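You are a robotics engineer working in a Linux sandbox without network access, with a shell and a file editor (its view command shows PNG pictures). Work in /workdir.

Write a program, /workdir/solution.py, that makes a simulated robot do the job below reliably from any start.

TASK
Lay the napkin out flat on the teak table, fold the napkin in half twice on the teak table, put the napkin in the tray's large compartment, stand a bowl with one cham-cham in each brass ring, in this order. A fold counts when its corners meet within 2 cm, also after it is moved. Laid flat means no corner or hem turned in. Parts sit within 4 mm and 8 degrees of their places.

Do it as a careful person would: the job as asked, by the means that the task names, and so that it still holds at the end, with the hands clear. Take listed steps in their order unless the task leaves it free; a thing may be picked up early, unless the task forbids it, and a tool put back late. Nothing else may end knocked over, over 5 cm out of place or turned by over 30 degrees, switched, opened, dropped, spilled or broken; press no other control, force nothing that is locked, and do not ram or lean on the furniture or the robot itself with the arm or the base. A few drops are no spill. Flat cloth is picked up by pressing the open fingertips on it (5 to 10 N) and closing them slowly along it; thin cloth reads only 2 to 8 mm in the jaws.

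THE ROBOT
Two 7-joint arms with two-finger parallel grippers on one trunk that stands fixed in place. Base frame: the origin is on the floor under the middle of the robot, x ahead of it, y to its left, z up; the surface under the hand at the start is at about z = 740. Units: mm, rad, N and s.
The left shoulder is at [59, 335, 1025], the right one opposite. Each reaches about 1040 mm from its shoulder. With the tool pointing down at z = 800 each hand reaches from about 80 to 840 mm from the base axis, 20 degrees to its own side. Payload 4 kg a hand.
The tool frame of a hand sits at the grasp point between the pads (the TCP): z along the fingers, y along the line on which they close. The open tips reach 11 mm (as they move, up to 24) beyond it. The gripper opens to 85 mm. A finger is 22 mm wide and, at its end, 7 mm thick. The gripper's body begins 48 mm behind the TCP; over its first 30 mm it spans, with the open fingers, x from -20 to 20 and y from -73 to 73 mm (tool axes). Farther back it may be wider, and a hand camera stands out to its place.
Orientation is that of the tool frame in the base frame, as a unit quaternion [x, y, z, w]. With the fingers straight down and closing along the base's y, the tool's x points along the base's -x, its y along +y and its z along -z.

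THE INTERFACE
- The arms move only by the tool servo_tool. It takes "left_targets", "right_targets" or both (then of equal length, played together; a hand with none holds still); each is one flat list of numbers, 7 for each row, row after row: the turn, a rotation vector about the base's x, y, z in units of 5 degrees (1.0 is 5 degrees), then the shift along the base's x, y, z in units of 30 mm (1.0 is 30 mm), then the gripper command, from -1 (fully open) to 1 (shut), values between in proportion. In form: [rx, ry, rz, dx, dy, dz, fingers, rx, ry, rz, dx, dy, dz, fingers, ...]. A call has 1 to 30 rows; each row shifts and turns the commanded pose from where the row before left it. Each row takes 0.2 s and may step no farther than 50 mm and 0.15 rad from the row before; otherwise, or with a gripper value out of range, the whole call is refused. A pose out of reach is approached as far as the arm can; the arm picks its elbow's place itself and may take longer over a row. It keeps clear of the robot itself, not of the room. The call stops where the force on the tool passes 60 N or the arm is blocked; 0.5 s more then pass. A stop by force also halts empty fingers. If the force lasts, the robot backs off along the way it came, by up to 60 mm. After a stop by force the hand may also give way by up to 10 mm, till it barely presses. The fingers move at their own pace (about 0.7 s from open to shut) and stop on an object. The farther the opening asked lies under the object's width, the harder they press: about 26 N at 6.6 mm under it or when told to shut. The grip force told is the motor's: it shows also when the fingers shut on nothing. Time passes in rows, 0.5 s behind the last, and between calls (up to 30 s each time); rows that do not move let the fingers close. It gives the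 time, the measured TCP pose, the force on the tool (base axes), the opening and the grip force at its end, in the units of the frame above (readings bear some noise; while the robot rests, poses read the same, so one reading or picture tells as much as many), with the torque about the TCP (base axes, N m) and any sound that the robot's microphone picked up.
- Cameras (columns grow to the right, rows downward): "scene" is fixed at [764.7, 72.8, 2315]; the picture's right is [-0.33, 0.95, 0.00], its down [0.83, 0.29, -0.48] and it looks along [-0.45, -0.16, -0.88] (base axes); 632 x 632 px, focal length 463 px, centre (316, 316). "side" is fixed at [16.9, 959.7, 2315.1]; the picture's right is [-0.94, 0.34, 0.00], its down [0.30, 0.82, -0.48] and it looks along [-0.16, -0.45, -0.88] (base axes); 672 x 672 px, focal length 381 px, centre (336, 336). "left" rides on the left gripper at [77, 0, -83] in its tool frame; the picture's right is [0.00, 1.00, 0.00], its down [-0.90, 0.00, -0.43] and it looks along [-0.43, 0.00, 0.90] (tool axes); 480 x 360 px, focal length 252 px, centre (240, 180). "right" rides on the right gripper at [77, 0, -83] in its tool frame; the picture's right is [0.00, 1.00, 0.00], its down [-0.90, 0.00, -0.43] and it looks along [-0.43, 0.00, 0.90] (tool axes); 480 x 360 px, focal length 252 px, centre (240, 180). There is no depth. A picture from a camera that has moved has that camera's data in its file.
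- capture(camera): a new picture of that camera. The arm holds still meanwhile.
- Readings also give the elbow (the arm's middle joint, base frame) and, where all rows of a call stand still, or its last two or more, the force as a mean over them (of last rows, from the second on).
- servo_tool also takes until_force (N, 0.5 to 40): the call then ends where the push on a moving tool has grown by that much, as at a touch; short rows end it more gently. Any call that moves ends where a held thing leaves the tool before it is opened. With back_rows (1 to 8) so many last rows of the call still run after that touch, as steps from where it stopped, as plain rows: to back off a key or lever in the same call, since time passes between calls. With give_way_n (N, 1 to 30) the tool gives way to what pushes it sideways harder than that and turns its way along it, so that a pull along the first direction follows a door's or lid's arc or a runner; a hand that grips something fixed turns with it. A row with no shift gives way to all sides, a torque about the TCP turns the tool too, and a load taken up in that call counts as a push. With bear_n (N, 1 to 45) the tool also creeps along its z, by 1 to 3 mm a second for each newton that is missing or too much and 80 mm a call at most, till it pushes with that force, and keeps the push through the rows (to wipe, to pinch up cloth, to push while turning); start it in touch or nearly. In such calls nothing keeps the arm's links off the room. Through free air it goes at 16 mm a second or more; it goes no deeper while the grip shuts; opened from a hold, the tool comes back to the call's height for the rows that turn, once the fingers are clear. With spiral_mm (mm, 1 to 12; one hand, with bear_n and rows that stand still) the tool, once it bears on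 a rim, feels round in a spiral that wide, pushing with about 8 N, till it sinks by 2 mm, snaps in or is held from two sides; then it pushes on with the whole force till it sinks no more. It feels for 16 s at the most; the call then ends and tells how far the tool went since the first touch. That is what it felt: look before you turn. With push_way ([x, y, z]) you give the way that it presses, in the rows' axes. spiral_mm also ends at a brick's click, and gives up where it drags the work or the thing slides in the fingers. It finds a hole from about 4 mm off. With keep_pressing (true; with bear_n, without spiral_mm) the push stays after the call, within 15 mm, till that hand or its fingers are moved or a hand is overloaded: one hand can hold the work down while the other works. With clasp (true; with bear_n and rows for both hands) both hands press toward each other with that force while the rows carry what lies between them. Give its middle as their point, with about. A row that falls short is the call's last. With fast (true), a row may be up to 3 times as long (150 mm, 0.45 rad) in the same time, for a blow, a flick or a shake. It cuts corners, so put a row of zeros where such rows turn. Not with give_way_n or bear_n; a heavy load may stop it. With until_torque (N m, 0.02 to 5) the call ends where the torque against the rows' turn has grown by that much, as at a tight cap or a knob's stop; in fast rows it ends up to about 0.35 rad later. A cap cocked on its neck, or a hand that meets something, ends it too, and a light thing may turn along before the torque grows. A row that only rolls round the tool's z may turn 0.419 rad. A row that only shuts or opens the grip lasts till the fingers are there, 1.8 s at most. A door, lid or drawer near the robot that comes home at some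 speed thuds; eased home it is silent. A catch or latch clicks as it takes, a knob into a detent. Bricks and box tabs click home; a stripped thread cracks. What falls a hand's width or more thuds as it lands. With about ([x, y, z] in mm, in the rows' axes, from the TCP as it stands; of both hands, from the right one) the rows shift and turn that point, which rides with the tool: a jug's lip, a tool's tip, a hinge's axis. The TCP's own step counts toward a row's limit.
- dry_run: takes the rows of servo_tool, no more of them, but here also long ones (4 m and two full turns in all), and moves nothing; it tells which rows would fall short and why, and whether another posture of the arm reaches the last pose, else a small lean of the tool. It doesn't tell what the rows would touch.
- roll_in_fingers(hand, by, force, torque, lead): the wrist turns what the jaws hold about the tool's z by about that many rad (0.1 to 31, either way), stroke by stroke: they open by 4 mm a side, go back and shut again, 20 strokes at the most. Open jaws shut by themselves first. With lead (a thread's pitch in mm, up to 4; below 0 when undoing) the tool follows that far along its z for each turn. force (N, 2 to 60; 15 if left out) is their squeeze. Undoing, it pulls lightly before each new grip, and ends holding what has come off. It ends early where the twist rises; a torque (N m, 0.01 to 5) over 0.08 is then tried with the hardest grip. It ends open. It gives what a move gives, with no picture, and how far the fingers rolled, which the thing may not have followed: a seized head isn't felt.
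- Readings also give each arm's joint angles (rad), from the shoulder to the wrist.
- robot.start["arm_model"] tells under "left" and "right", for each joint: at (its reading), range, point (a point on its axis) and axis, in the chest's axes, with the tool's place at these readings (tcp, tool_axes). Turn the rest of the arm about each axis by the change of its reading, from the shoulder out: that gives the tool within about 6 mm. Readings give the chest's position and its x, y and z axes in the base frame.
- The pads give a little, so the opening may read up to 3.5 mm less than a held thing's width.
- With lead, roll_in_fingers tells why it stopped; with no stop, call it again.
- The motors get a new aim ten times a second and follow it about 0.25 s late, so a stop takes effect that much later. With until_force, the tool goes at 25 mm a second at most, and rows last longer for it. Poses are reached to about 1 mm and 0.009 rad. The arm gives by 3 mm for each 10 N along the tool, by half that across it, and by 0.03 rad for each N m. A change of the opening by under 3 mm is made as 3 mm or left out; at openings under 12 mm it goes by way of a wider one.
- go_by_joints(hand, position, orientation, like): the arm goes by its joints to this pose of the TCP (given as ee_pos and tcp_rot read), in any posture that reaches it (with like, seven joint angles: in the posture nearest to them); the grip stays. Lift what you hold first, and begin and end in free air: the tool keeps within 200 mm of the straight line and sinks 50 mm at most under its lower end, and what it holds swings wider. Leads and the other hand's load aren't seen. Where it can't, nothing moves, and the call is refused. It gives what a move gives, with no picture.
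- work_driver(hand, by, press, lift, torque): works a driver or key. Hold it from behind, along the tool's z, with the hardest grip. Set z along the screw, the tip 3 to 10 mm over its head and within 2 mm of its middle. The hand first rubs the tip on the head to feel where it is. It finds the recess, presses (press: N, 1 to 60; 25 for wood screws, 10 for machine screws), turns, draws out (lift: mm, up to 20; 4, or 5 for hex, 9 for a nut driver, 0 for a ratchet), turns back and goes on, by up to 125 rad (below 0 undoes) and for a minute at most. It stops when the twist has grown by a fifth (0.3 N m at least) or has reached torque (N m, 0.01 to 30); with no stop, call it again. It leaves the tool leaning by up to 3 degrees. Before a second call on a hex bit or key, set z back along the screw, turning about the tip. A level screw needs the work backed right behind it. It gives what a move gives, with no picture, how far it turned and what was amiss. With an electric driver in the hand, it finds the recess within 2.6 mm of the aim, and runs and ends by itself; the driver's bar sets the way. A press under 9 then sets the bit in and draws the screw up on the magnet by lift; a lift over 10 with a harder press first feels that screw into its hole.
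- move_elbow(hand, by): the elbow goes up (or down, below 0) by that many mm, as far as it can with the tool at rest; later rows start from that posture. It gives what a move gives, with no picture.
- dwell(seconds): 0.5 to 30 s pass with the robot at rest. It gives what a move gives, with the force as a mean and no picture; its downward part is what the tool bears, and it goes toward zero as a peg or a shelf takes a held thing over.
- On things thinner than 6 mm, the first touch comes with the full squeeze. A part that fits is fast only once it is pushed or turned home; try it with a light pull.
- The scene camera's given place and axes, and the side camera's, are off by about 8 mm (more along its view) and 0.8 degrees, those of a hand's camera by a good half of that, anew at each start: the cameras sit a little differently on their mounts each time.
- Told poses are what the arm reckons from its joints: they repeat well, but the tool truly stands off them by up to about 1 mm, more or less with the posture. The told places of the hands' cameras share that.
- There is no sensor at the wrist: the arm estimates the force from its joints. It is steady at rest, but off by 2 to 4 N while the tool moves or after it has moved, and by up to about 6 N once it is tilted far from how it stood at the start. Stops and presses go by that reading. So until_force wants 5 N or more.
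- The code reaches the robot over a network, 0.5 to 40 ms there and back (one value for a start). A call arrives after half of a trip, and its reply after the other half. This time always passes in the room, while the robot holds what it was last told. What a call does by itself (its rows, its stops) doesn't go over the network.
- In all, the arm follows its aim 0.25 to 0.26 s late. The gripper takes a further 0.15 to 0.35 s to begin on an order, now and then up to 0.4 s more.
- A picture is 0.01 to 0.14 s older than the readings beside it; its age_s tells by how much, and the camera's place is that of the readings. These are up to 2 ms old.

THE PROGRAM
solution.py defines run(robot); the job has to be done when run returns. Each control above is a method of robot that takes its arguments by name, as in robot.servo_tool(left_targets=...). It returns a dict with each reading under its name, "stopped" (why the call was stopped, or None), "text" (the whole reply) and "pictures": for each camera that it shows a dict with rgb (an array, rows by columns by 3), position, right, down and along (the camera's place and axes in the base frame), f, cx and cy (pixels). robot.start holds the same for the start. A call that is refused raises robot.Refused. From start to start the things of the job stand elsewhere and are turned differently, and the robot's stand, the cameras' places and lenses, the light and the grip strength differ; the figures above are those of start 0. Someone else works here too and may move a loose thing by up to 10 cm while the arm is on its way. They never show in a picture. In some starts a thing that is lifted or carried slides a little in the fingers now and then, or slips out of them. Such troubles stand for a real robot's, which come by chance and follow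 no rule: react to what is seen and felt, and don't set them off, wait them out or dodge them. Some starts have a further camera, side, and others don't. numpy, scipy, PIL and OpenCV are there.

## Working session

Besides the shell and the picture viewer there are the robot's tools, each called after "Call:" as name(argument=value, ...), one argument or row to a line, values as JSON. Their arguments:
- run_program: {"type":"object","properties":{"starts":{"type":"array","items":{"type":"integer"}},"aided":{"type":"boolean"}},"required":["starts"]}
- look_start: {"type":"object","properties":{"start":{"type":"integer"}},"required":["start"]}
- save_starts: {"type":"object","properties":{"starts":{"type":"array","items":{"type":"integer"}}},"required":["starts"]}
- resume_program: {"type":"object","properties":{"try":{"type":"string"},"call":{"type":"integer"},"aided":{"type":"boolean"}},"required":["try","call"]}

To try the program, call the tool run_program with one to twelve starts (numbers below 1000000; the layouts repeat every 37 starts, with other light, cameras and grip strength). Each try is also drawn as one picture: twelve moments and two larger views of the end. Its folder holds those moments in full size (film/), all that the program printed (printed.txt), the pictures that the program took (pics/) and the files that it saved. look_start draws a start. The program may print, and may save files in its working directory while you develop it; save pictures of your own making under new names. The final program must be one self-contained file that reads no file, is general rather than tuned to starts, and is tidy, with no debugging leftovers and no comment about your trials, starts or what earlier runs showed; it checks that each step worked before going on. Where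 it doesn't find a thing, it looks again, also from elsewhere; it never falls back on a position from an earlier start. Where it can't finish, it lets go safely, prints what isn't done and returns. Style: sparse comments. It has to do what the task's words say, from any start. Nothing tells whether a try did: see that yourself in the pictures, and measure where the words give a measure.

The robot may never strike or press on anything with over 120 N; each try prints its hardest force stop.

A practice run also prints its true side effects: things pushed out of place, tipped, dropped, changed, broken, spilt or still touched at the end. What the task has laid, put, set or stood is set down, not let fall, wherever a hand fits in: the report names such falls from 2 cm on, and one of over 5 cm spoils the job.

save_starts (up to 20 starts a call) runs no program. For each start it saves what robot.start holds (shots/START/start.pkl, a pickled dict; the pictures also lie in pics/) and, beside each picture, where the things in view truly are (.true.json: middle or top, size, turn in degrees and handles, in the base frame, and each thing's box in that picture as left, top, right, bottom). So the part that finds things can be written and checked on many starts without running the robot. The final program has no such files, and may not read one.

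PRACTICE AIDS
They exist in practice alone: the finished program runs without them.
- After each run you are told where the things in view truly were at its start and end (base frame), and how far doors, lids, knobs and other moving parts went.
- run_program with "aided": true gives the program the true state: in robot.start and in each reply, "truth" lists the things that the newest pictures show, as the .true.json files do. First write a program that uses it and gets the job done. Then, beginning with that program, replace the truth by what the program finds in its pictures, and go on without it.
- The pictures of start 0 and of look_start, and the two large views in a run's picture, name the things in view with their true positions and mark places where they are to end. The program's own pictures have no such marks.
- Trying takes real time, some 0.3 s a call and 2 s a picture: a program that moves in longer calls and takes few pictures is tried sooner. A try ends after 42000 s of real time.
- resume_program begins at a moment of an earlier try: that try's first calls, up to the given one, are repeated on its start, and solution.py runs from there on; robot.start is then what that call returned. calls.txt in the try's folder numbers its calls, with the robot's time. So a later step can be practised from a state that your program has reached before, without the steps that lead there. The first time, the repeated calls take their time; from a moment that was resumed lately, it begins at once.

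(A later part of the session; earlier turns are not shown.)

```bash
cd /workdir; cat dev/p1.py
```

```text
"""Lay out and fold the napkin, put it in the tray, and serve two bowls of cham-cham."""
import contextlib
import itertools

import cv2
import numpy as np
from scipy import ndimage
from scipy.optimize import minimize
from scipy.spatial.transform import Rotation

TABLE, TABLE_SIZE = 740.0, np.array([580.0, 955.0])
NAPKIN, FIRST_STRIPE = 310.0, 31.0
TRAY_FLOOR, TRAY_RIM, TRAY_SIZE = TABLE + 4, TABLE + 18, (310.0, 210.0)
RING_TOP, RING_INNER, RING_OUTER = TABLE + 8, 36.0, 41.0
BOWL_RADIUS, BOWL_HEIGHT = 37.5, 28.0
PLATE_RADIUS, PLATE_RIM, PLATE_FLOOR = 70.0, TABLE + 16, TABLE + 5
SWEET_LENGTH, SWEET_WIDTH, SWEET_HEIGHT = 46.0, 24.0, 20.0

HANDS = ('left', 'right')
SIDE = {'left': 1, 'right': -1}
OTHER = {'left': 'right', 'right': 'left'}
SHOULDER = {hand: np.array([59.0, 335.0 * side, 1025.0]) for hand, side in SIDE.items()}
CAMERA_AT = np.array([77.0, 0.0, -83.0])
CAMERA_AXES = np.array([[0, 1, 0], [-0.9027, 0, -0.4302], [-0.4302, 0, 0.9027]])
UPPER_ARM, FOREARM, WRIST = 420.8, 314.4, 309.5
DOWN = Rotation.from_quat([0, 1, 0, 0])
OPEN = 85.0
CLEAR, CARRY = TABLE + 100, 38.0
CLOTH, LANE = TABLE + 1.4, 355.0
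FINGER, PINCH, PRESS = 22.0, 46.0, 7.5
HANGING, HALF_HANGING, PLEAT = 256.0, 136.0, 76.0
TRIES = 4


class Trouble(Exception):
    """A step did not work out."""


def norm(v):
    return float(np.linalg.norm(v))


def unit(v):
    return np.asarray(v, float) / (norm(v) + 1e-9)


def heading(v):
    return float(np.degrees(np.arctan2(v[1], v[0])))


def way(degrees):
    return np.array([np.cos(np.radians(degrees)), np.sin(np.radians(degrees))])


def wrapped(degrees):
    return (degrees + 180) % 360 - 180


def left_of(v):
    return np.array([-v[1], v[0]])


# ---------------------------------------------------------------- pictures

def mount_offset(picture):
    """Shift (mm) and roll (rad) of a hand camera on its mount, from the edges of the open pads."""
    edges = [((11, 44, 6), (11, 44, -23.5), (0, 1, 0), 2), ((11, 49.2, -2), (11, 49.2, -23.5), (0, -1, 0), 2),
             ((11, 45, -25.5), (11, 48.2, -25.5), (0, 0, 1), 2), ((11, 43, 8.7), (11, 44, 8.7), (0, 0, 1), 0),
             ((-11, 42.5, 4), (-11, 42.5, -20), (-1, 0, 0), 0), ((7, 42.5, 11.8), (-6, 42.5, 11.8), (0, 0, 1), 0)]
    pairs, channels = [], []
    for (start, end, brighter, channel), side in itertools.product(edges, (1, -1)):
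        line = np.linspace(start, end, 8)
        pairs.append(np.stack([line + 0.5 * np.array(brighter), line - 0.5 * np.array(brighter)]) * (1, side, 1))
        channels += [channel] * 8
    points = (np.concatenate(pairs, 1) - CAMERA_AT) @ CAMERA_AXES.T
    root = np.sqrt(picture['rgb'].astype(np.float32))

    def contrast(image, guesses, enough):
        seen = points - guesses[:, None, None, :3]
        u, v = np.moveaxis(seen[..., :2] / seen[..., 2:] * picture['f'], -1, 0)
        roll = guesses[:, 3, None, None] / 200
        where = [picture['cy'] - 0.5 + v + roll * u, picture['cx'] - 0.5 + u - roll * v, np.broadcast_to(channels, u.shape)]
        level = ndimage.map_coordinates(image, where, order=1)
        return np.tanh((level[:, 0] - level[:, 1]) / enough).mean(1)

    grid = np.mgrid[-11:12, -11:12, -18:19:2, 0:1].reshape(4, -1).T.astype(float)
    likely = -0.004 * ((grid[:, :3] / (3, 3, 6)) ** 2).sum(1)
    best = grid[np.argmax(contrast(cv2.GaussianBlur(root, (0, 0), 1.5), grid, 0.5) + likely)]
    fine = cv2.GaussianBlur(root, (0, 0), 0.8)
    best = minimize(lambda guess: -contrast(fine, guess[None], 20)[0], best, method='Nelder-Mead',
                    options={'initial_simplex': np.vstack([best, best + np.eye(4)]), 'xatol': 0.03, 'fatol': 5e-5}).x
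    return best[:3] - (0, 0, 1), best[3] / 200


class Shot:
    """A picture from a hand camera, with the mount's offset taken out."""

    def __init__(self, picture, offset, past_fingers=False):
        axes = np.array([picture['right'], picture['down'], picture['along']], float)
        self.rgb = picture['rgb'].astype(np.float32)
        self.centre = np.array(picture['position']) + offset[0] @ axes
        self.axes = Rotation.from_rotvec([0, 0, offset[1]]).as_matrix() @ axes
        self.f, self.cx, self.cy = picture['f'], picture['cx'], picture['cy']
        self.past_fingers = past_fingers

    def sample(self, points):
        """The colours at these points, and which of them are in view and clear of the open fingers."""
        seen = (points - self.centre) @ self.axes.T
        u, v = np.moveaxis(seen[..., :2] / np.maximum(seen[..., 2:], 1) * self.f, -1, 0)
        inside = (abs(u) < self.cx - 2) & (abs(v) < self.cy - 2)
        clear = (v < 25 + 0.5 * np.maximum(abs(u) - 135, 0)) | ((abs(u) < 64) & (v < 130)) | self.past_fingers
        colours = cv2.remap(self.rgb, (u + self.cx - 0.5).astype(np.float32), (v + self.cy - 0.5).astype(np.float32),
                            cv2.INTER_CUBIC)
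        return np.maximum(colours, 0), inside & clear


class Plan:
    """The level z seen from straight above, put together from shots. Rows run along x, columns along y."""

    def __init__(self, shots, z, centre, half, scale):
        size = np.broadcast_to(2 * np.asarray(half) / scale, 2).astype(int)
        self.shots, self.scale, self.origin = shots, scale, np.asarray(centre[:2], float) - half
        self.xy = self.origin + scale * np.moveaxis(np.mgrid[:size[0], :size[1]], 0, -1)
        points = np.dstack([self.xy, np.full(size, z)])
        self.rgb, best = np.zeros((*size, 3), np.float32), np.zeros(size)
        for shot in shots:
            colours, clear = shot.sample(points)
            shared = clear & (best > 0)
            pale = shared & np.all([rgb.min(-1) > 0.5 * rgb.max(-1) + 10 for rgb in (colours, self.rgb)], 0)
            shared = pale if pale.sum() * scale ** 2 > 6000 else shared
            if shared.sum() > 500:
                colours *= np.median((self.rgb[shared] + 4) / (colours[shared] + 4), 0)
            steepness = clear * (shot.centre[2] - z) / np.linalg.norm(points - shot.centre, axis=-1)
            self.rgb[steepness > best] = colours[steepness > best]
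            best = np.maximum(best, steepness)
        self.seen = best > 0
        level = np.log(self.blur(self.rgb, 1.0) + 4)
        self.red, self.yellow, self.light = level[..., 0] - level[..., 1], level[..., 1] - level[..., 2], level[..., 1]
        self.woody = np.minimum(self.red, self.yellow)
        self.teal = self.seen & (self.red < -0.3)
        self.cream = np.clip((self.yellow - self.red) / 0.2, 0, 1.2) * (self.red < 0.36) * ~self.teal
        self.brass = self.seen * np.clip((self.yellow - np.maximum(self.red, 0) - 0.1) / 0.3, 0, 1)

    def blur(self, image, mm):
        return cv2.GaussianBlur(image.astype(np.float32), (0, 0), mm / self.scale)

    def disc(self, mm):
        width = 2 * max(1, round(mm / self.scale)) + 1
        return cv2.getStructuringElement(cv2.MORPH_ELLIPSE, (width, width))

    def shape(self, mask, operation, mm):
        return cv2.morphologyEx(mask.astype(np.uint8), operation, self.disc(mm)) > 0

    def within(self, centre, radius):
        return np.linalg.norm(self.xy - centre, axis=-1) < radius

    def at(self, image, points):
        index = (np.asarray(points) - self.origin) / self.scale
        return ndimage.map_coordinates(image.astype(np.float32), np.moveaxis(index, -1, 0), order=1)

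    def peaks(self, score, least, apart):
        found, score = [], score.copy()
        while score.max() > least:
            index = np.unravel_index(np.argmax(score), score.shape)
            found.append(self.xy[index])
            score[self.within(self.xy[index], apart)] = least
        return found

    def ovals(self, length, width, headings=(0,), fill=None):
        """For each heading and centre, how well an oval with these half axes runs along edges and encloses the fill."""
        root = self.blur(np.sqrt(self.rgb), max(0.8, 0.7 * self.scale))
        gx, gy = (np.gradient(root, axis=axis) for axis in (0, 1))
        gain = self.shape(self.seen, cv2.MORPH_ERODE, 3 * self.scale) / ((gx ** 2 + gy ** 2).sum(-1) + 0.25)
        edges = ((gx + 1j * gy) ** 2).sum(-1) * gain
        reach = int(length / self.scale) + 6
        grid = self.scale * np.moveaxis(np.mgrid[-reach:reach + 1, -reach:reach + 1], 0, -1)
        scores = []
        for along in map(way, headings):
            level = np.linalg.norm(grid @ np.array([along / length, left_of(along) / width]).T, axis=-1)
            normal = np.gradient(level, axis=0) + 1j * np.gradient(level, axis=1) + 1e-9
            outside = (level - 1) / abs(normal)
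            band = np.exp(-0.5 * outside ** 2)
            turn = band * (normal / abs(normal)) ** 2 / band.sum()
            scores.append(correlate(edges.real, turn.real) + correlate(edges.imag, turn.imag))
            if fill is not None:
                inner, outer = outside < 0, (outside > 0) & (outside < 5)
                scores[-1] += correlate(fill, inner / inner.sum() - outer / outer.sum())
        return np.array(scores)

    def stripe(self, point, across):
        """The middle of the napkin's stripe that runs past a point, or the point itself where none shows."""
        offsets = np.arange(-28, 28, 0.25)
        band = point + offsets[:, None, None] * across + np.outer(np.arange(-9, 10), left_of(across))
        profile = np.median(self.at(self.red - self.yellow, band), 1)
        profile = (ndimage.gaussian_filter1d(profile, 10) - ndimage.gaussian_filter1d(profile, 32)) * (abs(offsets) < 20)
        return point + offsets[np.argmax(profile)] * across * (profile.max() > 0.015)

    def edge(self, point, inward, within=16):
        """Where the wood gives way to the napkin on a line through a point."""
        offsets = np.arange(-within - 8, within + 8, 0.25)
        band = point + offsets[:, None, None] * inward + np.outer(np.arange(-7, 8), left_of(inward))
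        pale = self.light / 2 - self.red / 2 - self.yellow
        rise = ndimage.gaussian_filter1d(np.median(self.at(pale, band), 1), 5, order=1)
        rise *= (abs(offsets) < within) & ndimage.binary_erosion(self.at(self.seen, band).min(1) > 0.99, iterations=16)
        return point + offsets[np.argmax(rise)] * inward * (rise.max() > 0.004)

    def share(self, mask, radius):
        """For each centre, the share of a disc that the mask covers."""
        return correlate(mask & self.seen, self.disc(radius) / self.disc(radius).sum())


def correlate(image, kernel):
    return cv2.filter2D(image.astype(np.float32), -1, kernel, borderType=cv2.BORDER_CONSTANT)


def largest(mask, weight=None):
    labels, count = ndimage.label(mask)
    if not count:
        return mask
    return labels == 1 + np.argmax(ndimage.sum(mask if weight is None else weight, labels, range(1, count + 1)))


def find_table(plan):
    """Lower and upper corner of the teak top: the box of its size that holds the most light wood."""
    wood = plan.seen & (plan.woody > 0.2)
    if wood.sum() * plan.scale ** 2 < 40000:
        return None
    wood &= plan.light > np.percentile(plan.light[wood], 70) - 0.65
    wood &= plan.woody > 0.5 * np.median(plan.woody[wood])
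    score = ndimage.uniform_filter(wood - 0.3 * plan.seen, np.round(TABLE_SIZE / plan.scale).astype(int), mode='constant')
    return plan.xy[score > score.max() - 0.001].mean(0) + np.outer((-0.5, 0.5), TABLE_SIZE)


def find_tray(plan, allowed):
    """Lower and upper corner of the tray's rim. Its floor may be white with glare, so the walls have to do."""
    walls = plan.shape(plan.seen & allowed & (plan.red < -0.25), cv2.MORPH_OPEN, 1.5)
    tray = walls & largest(plan.shape(walls, cv2.MORPH_DILATE, 9))
    if not tray.any():
        return None
    centre, sides, _ = cv2.minAreaRect(plan.xy[tray].astype(np.float32))
    return centre + np.outer((-0.5, 0.5), TRAY_SIZE) if abs(np.sort(sides)[::-1] - TRAY_SIZE).max() < 18 else None


def find_rings(plan):
    reach = int((RING_OUTER + 6) / plan.scale)
    radius = plan.scale * np.hypot(*np.mgrid[-reach:reach + 1, -reach:reach + 1])
    ring = (radius > RING_INNER) & (radius < RING_OUTER)
    around = (abs(radius - RING_INNER + 3) < 2) | (abs(radius - RING_OUTER - 3) < 2)
    score = correlate(plan.blur(plan.brass, 0.8), ring / ring.sum() - around / around.sum())
    return plan.peaks(score, 0.25, 2 * RING_OUTER)


def find_dishes(plan, radius, allowed=True):
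    """Centres of round grey or white dishes, the clearest first. An empty ring in glare is none."""
    grey = plan.share((plan.red < 0.3) & ~plan.teal & (plan.light > 3), radius - 4)
    around = plan.share(plan.brass > 0.5, 45) - 0.44 * plan.share(plan.brass > 0.5, 30)
    wood, sweet = plan.share(plan.red > 0.3, radius + 25), plan.share(plan.cream > 0.5, 18)
    return [centre for centre in plan.peaks(plan.ovals(radius, radius)[0] * (grey > 0.4) * allowed, 0.4, 1.7 * radius)
            if plan.at(grey, [centre]) > 0.6 and plan.at((around < 0.1) | (wood > 0.3) | (sweet > 0.3), [centre])]


def find_sweets(plan, allowed=True):
    """Centre and heading of each cham-cham, the clearest first."""
    headings = np.arange(0, 180, 6)
    scores = plan.ovals(SWEET_LENGTH / 2, SWEET_WIDTH / 2, headings, plan.cream)
    best = scores.max(0) * (plan.share(plan.cream > 0.4, 8) > 0.7) * allowed
    return [(centre, headings[np.argmax([plan.at(score, [centre])[0] for score in scores])])
            for centre in plan.peaks(best, 0.85, SWEET_WIDTH - 2)]


class Corner:
    """A tip of the napkin's outline: its place, the ways its two edges leave it, and how like a true corner it is."""

    def __init__(self, index, place, ahead, back):
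        self.index, self.place, self.ahead, self.back = index, place, ahead, back
        self.inward = unit(left_of(ahead) - left_of(back))
        self.angle = float(np.degrees(np.arccos(np.clip(ahead @ back, -1, 1))))
        self.square = self.pattern = 0.0

    @property
    def open(self):
        return self.square > 0.68 and self.pattern > 0.55

    @property
    def clean(self):
        return self.square > 0.7 and self.pattern > 0.64

    @property
    def likeness(self):
        return self.square + max(self.pattern, 0)


class Cloth:
    """The napkin as it lies in a plan."""

    def __init__(self, plan, allowed):
        self.plan = plan
        pale = plan.seen & allowed & (plan.red > -0.2) & (plan.light > 2.6)
        pink = plan.red - plan.yellow
        stripes = pale & (pink > 0.03) & (plan.woody < 0.35)
        weight = pale & (plan.red > -0.05) & (pink > -0.3)
        pink = np.maximum(pink - plan.blur(pink * weight, 9) / (plan.blur(weight, 9) + 1e-3), 0) * weight
        stripes &= plan.blur(pink, 1.3) > 0.09
        core = plan.shape(pale & (plan.woody < 0.3), cv2.MORPH_OPEN, 4)
        core = largest(core, stripes & plan.shape(core, cv2.MORPH_OPEN, 14))
        if (core & stripes).sum() * plan.scale ** 2 < 300:
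            raise Trouble('the napkin is not in view')
        around = plan.shape(stripes & core, cv2.MORPH_DILATE, 5)
        white = np.median(plan.woody[around])
        self.mask = self.grow(around & (plan.woody < white + 0.07) & (plan.red > white - 0.1), ~pale, white)
        self.pink = plan.blur(np.minimum(pink, 0.14) * self.mask, 1.5)
        self.area = self.mask.sum() * plan.scale ** 2
        if self.area < 0.06 * NAPKIN ** 2:
            raise Trouble('the napkin is not in view')
        self.centre = plan.xy[self.mask].mean(0)
        self.whole = not (plan.shape(self.mask, cv2.MORPH_DILATE, 4) & ~np.pad(plan.seen[1:-1, 1:-1], 1)).any()
        self.outline = self.trace()
        self.corners = self.find_corners()

    def grow(self, seeds, barred, white):
        """Floods from the stripes and from plain wood and tray, so that glare beside the cloth is left out."""
        plan = self.plan
        plain = (plan.woody > white + 0.23) | (plan.red < white - 0.2)
        markers = np.where(barred | plan.shape(plain, cv2.MORPH_ERODE, 2), 1, 2 * seeds)
        relief = np.dstack([250 * plan.woody + 60, 70 * np.log(plan.blur(plan.rgb[..., 2], 1) + 4) - 150, 0 * plan.woody])
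        flooded = cv2.watershed(np.clip(relief, 0, 255).astype(np.uint8), markers.astype(np.int32))
        mask = plan.blur(np.select([flooded == 2, flooded < 0], [1, 0.5]), 1.2) > 0.5
        return ndimage.binary_fill_holes(largest(plan.shape(mask, cv2.MORPH_OPEN, 2), seeds))

    def trace(self):
        """The outline, counterclockwise, a point for each millimetre."""
        contour = max(cv2.findContours(self.mask.astype(np.uint8), cv2.RETR_EXTERNAL, cv2.CHAIN_APPROX_NONE)[0], key=len)
        points = self.plan.origin + self.plan.scale * contour[:, 0, ::-1]
        if cv2.contourArea(points.astype(np.float32), oriented=True) < 0:
            points = points[::-1]
        points = ndimage.gaussian_filter1d(points, 1.0, axis=0, mode='wrap')
        run = np.r_[0, np.cumsum(np.linalg.norm(np.diff(points, axis=0), axis=1))]
        return np.column_stack([np.interp(np.arange(0, run[-1]), run, column) for column in points.T])

    def find_corners(self):
        outline = self.outline
        ahead, back = np.roll(outline, -14, 0) - outline, np.roll(outline, 14, 0) - outline
        inner = np.degrees(np.arctan2(back[:, 1], back[:, 0]) - np.arctan2(ahead[:, 1], ahead[:, 0])) % 360
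        tips = list(np.flatnonzero((inner < 140) & (inner == ndimage.minimum_filter1d(inner, 25, mode='wrap'))))
        for farthest in np.argmax(outline @ way(np.arange(45, 360, 90)), 0):
            if all(norm(outline[farthest] - outline[tip]) > 40 for tip in tips):
                tips.append(farthest)
        corners = []
        for index in tips:
            arms = [np.take(outline, index + sign * np.arange(5, 26), 0, mode='wrap') for sign in (1, -1)]
            ways = [unit(arm[10:].mean(0) - arm[:11].mean(0)) for arm in arms]
            normals = np.array([left_of(w) for w in ways])
            place = np.linalg.lstsq(normals, [n @ arm.mean(0) for n, arm in zip(normals, arms)], rcond=None)[0]
            corner = Corner(index, place if norm(place - outline[index]) < 7 else outline[index], *ways)
            self.judge(corner)
            corners.append(corner)
        return corners

    def judge(self, corner):
        """Compares the outline with a right angle, and the stripes with those of a true corner."""
        sides = np.array([way(heading(corner.inward) + turn) for turn in (-45, 45)])
        grid = np.moveaxis(np.mgrid[-13:28:2, -13:28:2], 0, -1)
        cloth, quadrant = self.plan.at(self.mask, corner.place + grid @ sides), (grid > 0).all(-1)
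        weight = np.exp(-np.linalg.norm(grid, axis=-1) / 15)
        corner.square = 1 - (weight * abs(cloth - quadrant)).sum() / (weight * quadrant).sum()
        sides = np.array([way(heading(corner.inward) + turn * np.clip(corner.angle, 76, 104)) for turn in (-0.5, 0.5)])
        grid = np.moveaxis(np.mgrid[4:52:2, 4:52:2], 0, -1)
        seen = (self.plan.at(self.pink, corner.place + grid @ sides) + 1e-6 * grid[..., 0]).ravel()
        corner.pattern = max(np.corrcoef(seen, np.exp(-0.5 * ((grid - stripes) / 4) ** 2).sum(-1).ravel())[0, 1]
                             for stripes in itertools.product(FIRST_STRIPE + np.array([-4, -1, 2, 5]), repeat=2))

    def quadrangle(self):
        """The corners near right, far right, far left and near left, by lines fitted to the sides."""
        box = cv2.boxPoints(cv2.minAreaRect(self.outline.astype(np.float32)))
        if cv2.contourArea(box, oriented=True) < 0:
            box = box[::-1]
        box = np.roll(box, -np.argmax((np.roll(box, -1, 0) - box)[:, 0] / np.linalg.norm(np.roll(box, -1, 0) - box, axis=1)), 0)
        sides = np.roll(box, -1, 0) - box
        gaps = np.array([(self.outline - start) @ left_of(unit(side)) for start, side in zip(box, sides)])
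        lines = []
        for k in range(4):
            points = self.outline[np.argmin(gaps, 0) == k]
            line = cv2.fitLine(points.astype(np.float32), cv2.DIST_HUBER, 0, 0.01, 0.01).ravel()
            lines.append((left_of(line[:2]), left_of(line[:2]) @ line[2:]))
        return np.array([np.linalg.lstsq([lines[k - 1][0], lines[k][0]], [lines[k - 1][1], lines[k][1]], rcond=None)[0]
                         for k in range(4)])

    def measures(self, short, long, spare):
        """Whether the napkin fills a rectangle of this size and stands out by no more than so much."""
        sides = np.sort(cv2.minAreaRect(self.outline.astype(np.float32))[1]) - (short, long)
        return self.whole and sides.min() > -10 and sides.max() < spare and self.area > 0.92 * short * long

    def length(self):
        return 2 * cv2.minEnclosingCircle(self.outline.astype(np.float32))[1]

    def halved(self):
        return self.measures(NAPKIN / 2, NAPKIN + 9, 12)

    def quartered(self):
        return self.measures(NAPKIN / 2, NAPKIN / 2, 30)

    def square(self, roughly):
        """For the twice folded napkin: its corners from its old centre along the second crease and on, and its axes from there."""
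        corners = self.quadrangle()
        corners = corners[np.argmax(corners @ roughly.T @ [(-1, 1, 1, -1), (-1, -1, 1, 1)], 0)]
        crease = unit(corners[1:3].sum(0) - corners[::3].sum(0))
        return corners, np.array([crease, np.sign(np.linalg.det(roughly)) * left_of(crease)])

    def about_top(self, roughly):
        """The outline in those axes from the top layer's free corner, which its crossing stripes give away."""
        corners, axes = self.square(roughly)
        crossings = corners[2] + np.moveaxis(np.mgrid[-66:-12, -72:-12], 0, -1).reshape(-1, 2) @ axes
        guesses = []
        for turn in range(-15, 10, 3):
            ways = np.array([way(turn), way(turn + 90)]) @ axes
            arms = [self.plan.at(self.pink, crossings[:, None] + np.outer(np.arange(-50, 24, 2), w)).mean(1) for w in ways]
            score = arms[0] * arms[1]
            guesses.append((score.max(), *(crossings[np.argmax(score)] + FIRST_STRIPE * ways.sum(0))))
        return (self.outline - max(guesses)[1:]) @ axes.T

    def shortfall(self, roughly):
        """How far the layers below stand out beyond the top layer's free corner."""
        outline = self.about_top(roughly)
        return np.array([np.max(outline[abs(outline[:, 1 - k]) < 28, k], initial=0) for k in (0, 1)])

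    def tips(self):
        return [min(self.corners, key=lambda tip: norm(tip.place - corner)) for corner in self.quadrangle()]

    def shear(self):
        """How much longer the diagonal from the near right corner is than the other."""
        places = [tip.place for tip in self.tips()]
        return norm(places[0] - places[2]) - norm(places[1] - places[3])

    def skew(self):
        corners = self.quadrangle()
        return heading(corners[1:3].sum(0) - corners[::3].sum(0))

    def ears(self, spread=0.93):
        """For each turned-in corner of the spread napkin: the middle of its fold, and the way to where the corner belongs."""
        ears = []
        for corner in self.quadrangle() if self.area > spread * NAPKIN ** 2 else ():
            fold = self.outline[np.argmin(np.linalg.norm(self.outline - corner, axis=1))]
            if 7 < norm(corner - fold) < 60 and not min(self.corners, key=lambda tip: norm(tip.place - corner)).open:
                ears.append((fold, corner - fold))
        return ears

    def lies_flat(self):
        tips = self.tips()
        sides = np.array([norm(tips[k].place - tips[k - 1].place) for k in range(4)])
        return (self.whole and self.area > 0.98 * NAPKIN ** 2 and abs(sides - NAPKIN - 1).max() < 15
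                and abs(self.shear()) < 26 and all(tip.open for tip in tips))
```

```bash
cd /workdir; for d in runs/11[1-5]_*/ runs/10[5-9]_*/; do [ -f $d/log.txt ] && grep -hE "stow held|RESULT stow" $d/log.txt | python3 -c "
import sys,re
L=sys.stdin.read().splitlines()
for a,b in zip(L,L[1:]):
    if 'held' in a and 'RESULT' in b:
        g=lambda s,k:[int(x) for x in re.search(k+r' \[\s*(-?\d+)\s+(-?\d+)',s).groups()]
        w=re.search(r'w \[.*, ([\d.]+)\]',a).group(1)
        print(w,'$d'[5:18],'dA',[y-x for x,y in zip(g(a,'A'),g(b,'A'))],'dB',[y-x for x,y in zip(g(a,'B'),g(b,'B'))],'dD',[y-x for x,y in zip(g(a,'D'),g(b,'D'))],'A',g(a,'A'),'D',g(a,'D'))
"; done | sort -n
```

```text
1.4 111_start938/ dA [15, -23] dB [-5, -4] dD [2, 3] A [-17, 16] D [-7, -9]
1.5 107_start855/ dA [5, -24] dB [-1, -2] dD [2, -3] A [4, -3] D [2, 8]
1.5 115_start1010 dA [11, -25] dB [-4, 1] dD [0, 4] A [6, -6] D [0, -7]
1.6 109_start894/ dA [-2, 1] dB [-4, 3] dD [2, 1] A [11, -10] D [-7, -8]
1.7 109_start912/ dA [7, -24] dB [-5, -7] dD [3, 3] A [12, -16] D [3, -9]
1.8 115_start1009 dA [15, -24] dB [-3, 2] dD [0, 0] A [-8, -11] D [-5, -3]
2.0 107_start864/ dA [-8, -9] dB [-6, -1] dD [2, -4] A [13, -16] D [2, 10]
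2.0 109_start889/ dA [5, -16] dB [4, -11] dD [1, 11] A [4, -8] D [-25, -5]
2.0 111_start932/ dA [0, -23] dB [-7, -9] dD [1, 3] A [-5, -7] D [-8, -7]
2.0 113_start952/ dA [9, -7] dB [-1, -3] dD [0, 2] A [-11, -10] D [-6, -6]
2.0 115_start1002 dA [17, -30] dB [-4, -3] dD [1, 0] A [0, -6] D [-1, 1]
2.0 115_start1005 dA [38, -52] dB [-1, 1] dD [12, 20] A [-1, -17] D [-13, -21]
2.1 109_start892/ dA [-7, -12] dB [-8, -8] dD [-1, 5] A [6, -13] D [-4, -9]
2.3 107_start854/ dA [4, -18] dB [0, 0] dD [1, -1] A [2, 5] D [-5, 2]
2.3 109_start899/ dA [4, -25] dB [-4, -2] dD [-3, 6] A [9, -1] D [-2, -10]
2.3 115_start1023 dA [7, -13] dB [1, 2] dD [3, 1] A [-4, 2] D [-6, 1]
2.4 107_start851/ dA [3, -1] dB [-2, 3] dD [0, 2] A [-4, -87] D [-1, 4]
2.5 107_start871/ dA [5, -9] dB [2, -4] dD [1, -1] A [2, 17] D [0, 0]
2.5 115_start1019 dA [0, -8] dB [-1, 1] dD [0, -1] A [0, -1] D [-9, -3]
2.6 114_start964/ dA [4, -12] dB [-3, -2] dD [0, 2] A [-2, -6] D [-14, -17]
2.6 115_start1022 dA [3, -12] dB [-2, 2] dD [-1, 4] A [4, -10] D [-1, -9]
2.7 107_start859/ dA [-3, -11] dB [-3, -3] dD [1, -1] A [5, -3] D [-3, 4]
2.8 114_start975/ dA [12, -22] dB [-1, -2] dD [0, 0] A [6, 7] D [6, 5]
2.8 115_start1020 dA [-3, 0] dB [-1, 0] dD [0, 0] A [-4, -34] D [-4, 11]
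2.8 115_start1031 dA [2, -12] dB [-2, -1] dD [0, 4] A [-1, -9] D [-7, -6]
2.9 109_start903/ dA [10, -19] dB [1, -7] dD [-1, 4] A [-2, 10] D [-4, -9]
2.9 114_start969/ dA [0, -2] dB [-1, -2] dD [-2, 4] A [1, -2] D [-5, -8]
2.9 114_start977/ dA [4, -14] dB [0, 0] dD [-1, 6] A [-3, -8] D [-3, -11]
3.0 115_start1001 dA [-4, -6] dB [-5, 11] dD [-2, 3] A [9, -7] D [2, -10]
3.1 111_start948/ dA [2, -4] dB [1, -5] dD [-1, 4] A [-11, 5] D [-5, -8]
3.2 109_start902/ dA [5, -13] dB [-2, -1] dD [1, 2] A [10, -9] D [-8, -7]
3.2 111_start928/ dA [4, -10] dB [2, -10] dD [0, 3] A [-14, 23] D [-1, -6]
3.2 111_start952/ dA [9, -21] dB [1, -4] dD [0, 2] A [-6, 6] D [-5, -7]
3.5 109_start888/ dA [11, -21] dB [8, -17] dD [0, 5] A [7, -5] D [-6, -9]
3.6 111_start937/ dA [8, -2] dB [4, -1] dD [0, 11] A [-23, 29] D [-1, -7]
3.6 114_start985/ dA [2, -6] dB [5, -1] dD [0, 2] A [3, 22] D [-1, -2]
3.6 115_start1012 dA [23, -13] dB [2, 0] dD [3, 2] A [-103, -116] D [-4, -12]
3.7 115_start999/ dA [3, -7] dB [-1, 1] dD [-1, 1] A [-2, -3] D [-4, -9]
5.2 107_start861/ dA [0, -7] dB [-3, -7] dD [0, -2] A [-31, 23] D [4, 4]
6.1 111_start934/ dA [5, -7] dB [2, -7] dD [2, 2] A [-15, 21] D [-7, -3]
8.7 109_start898/ dA [4, -10] dB [0, -6] dD [-2, 3] A [7, -20] D [3, -7]
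10.4 114_start968/ dA [14, -22] dB [-3, -2] dD [-1, 3] A [5, -5] D [4, -8]
10.8 111_start926/ dA [5, -14] dB [0, -1] dD [-1, 2] A [-7, -4] D [-2, -11]
11.5 111_start930/ dA [9, -18] dB [-2, 10] dD [-1, 2] A [-8, -2] D [-4, -9]
12.0 109_start890/ dA [5, -8] dB [2, -3] dD [-2, 4] A [10, 13] D [-1, -5]
12.4 107_start862/ dA [0, -8] dB [-1, -5] dD [1, 0] A [9, 0] D [0, 10]
```

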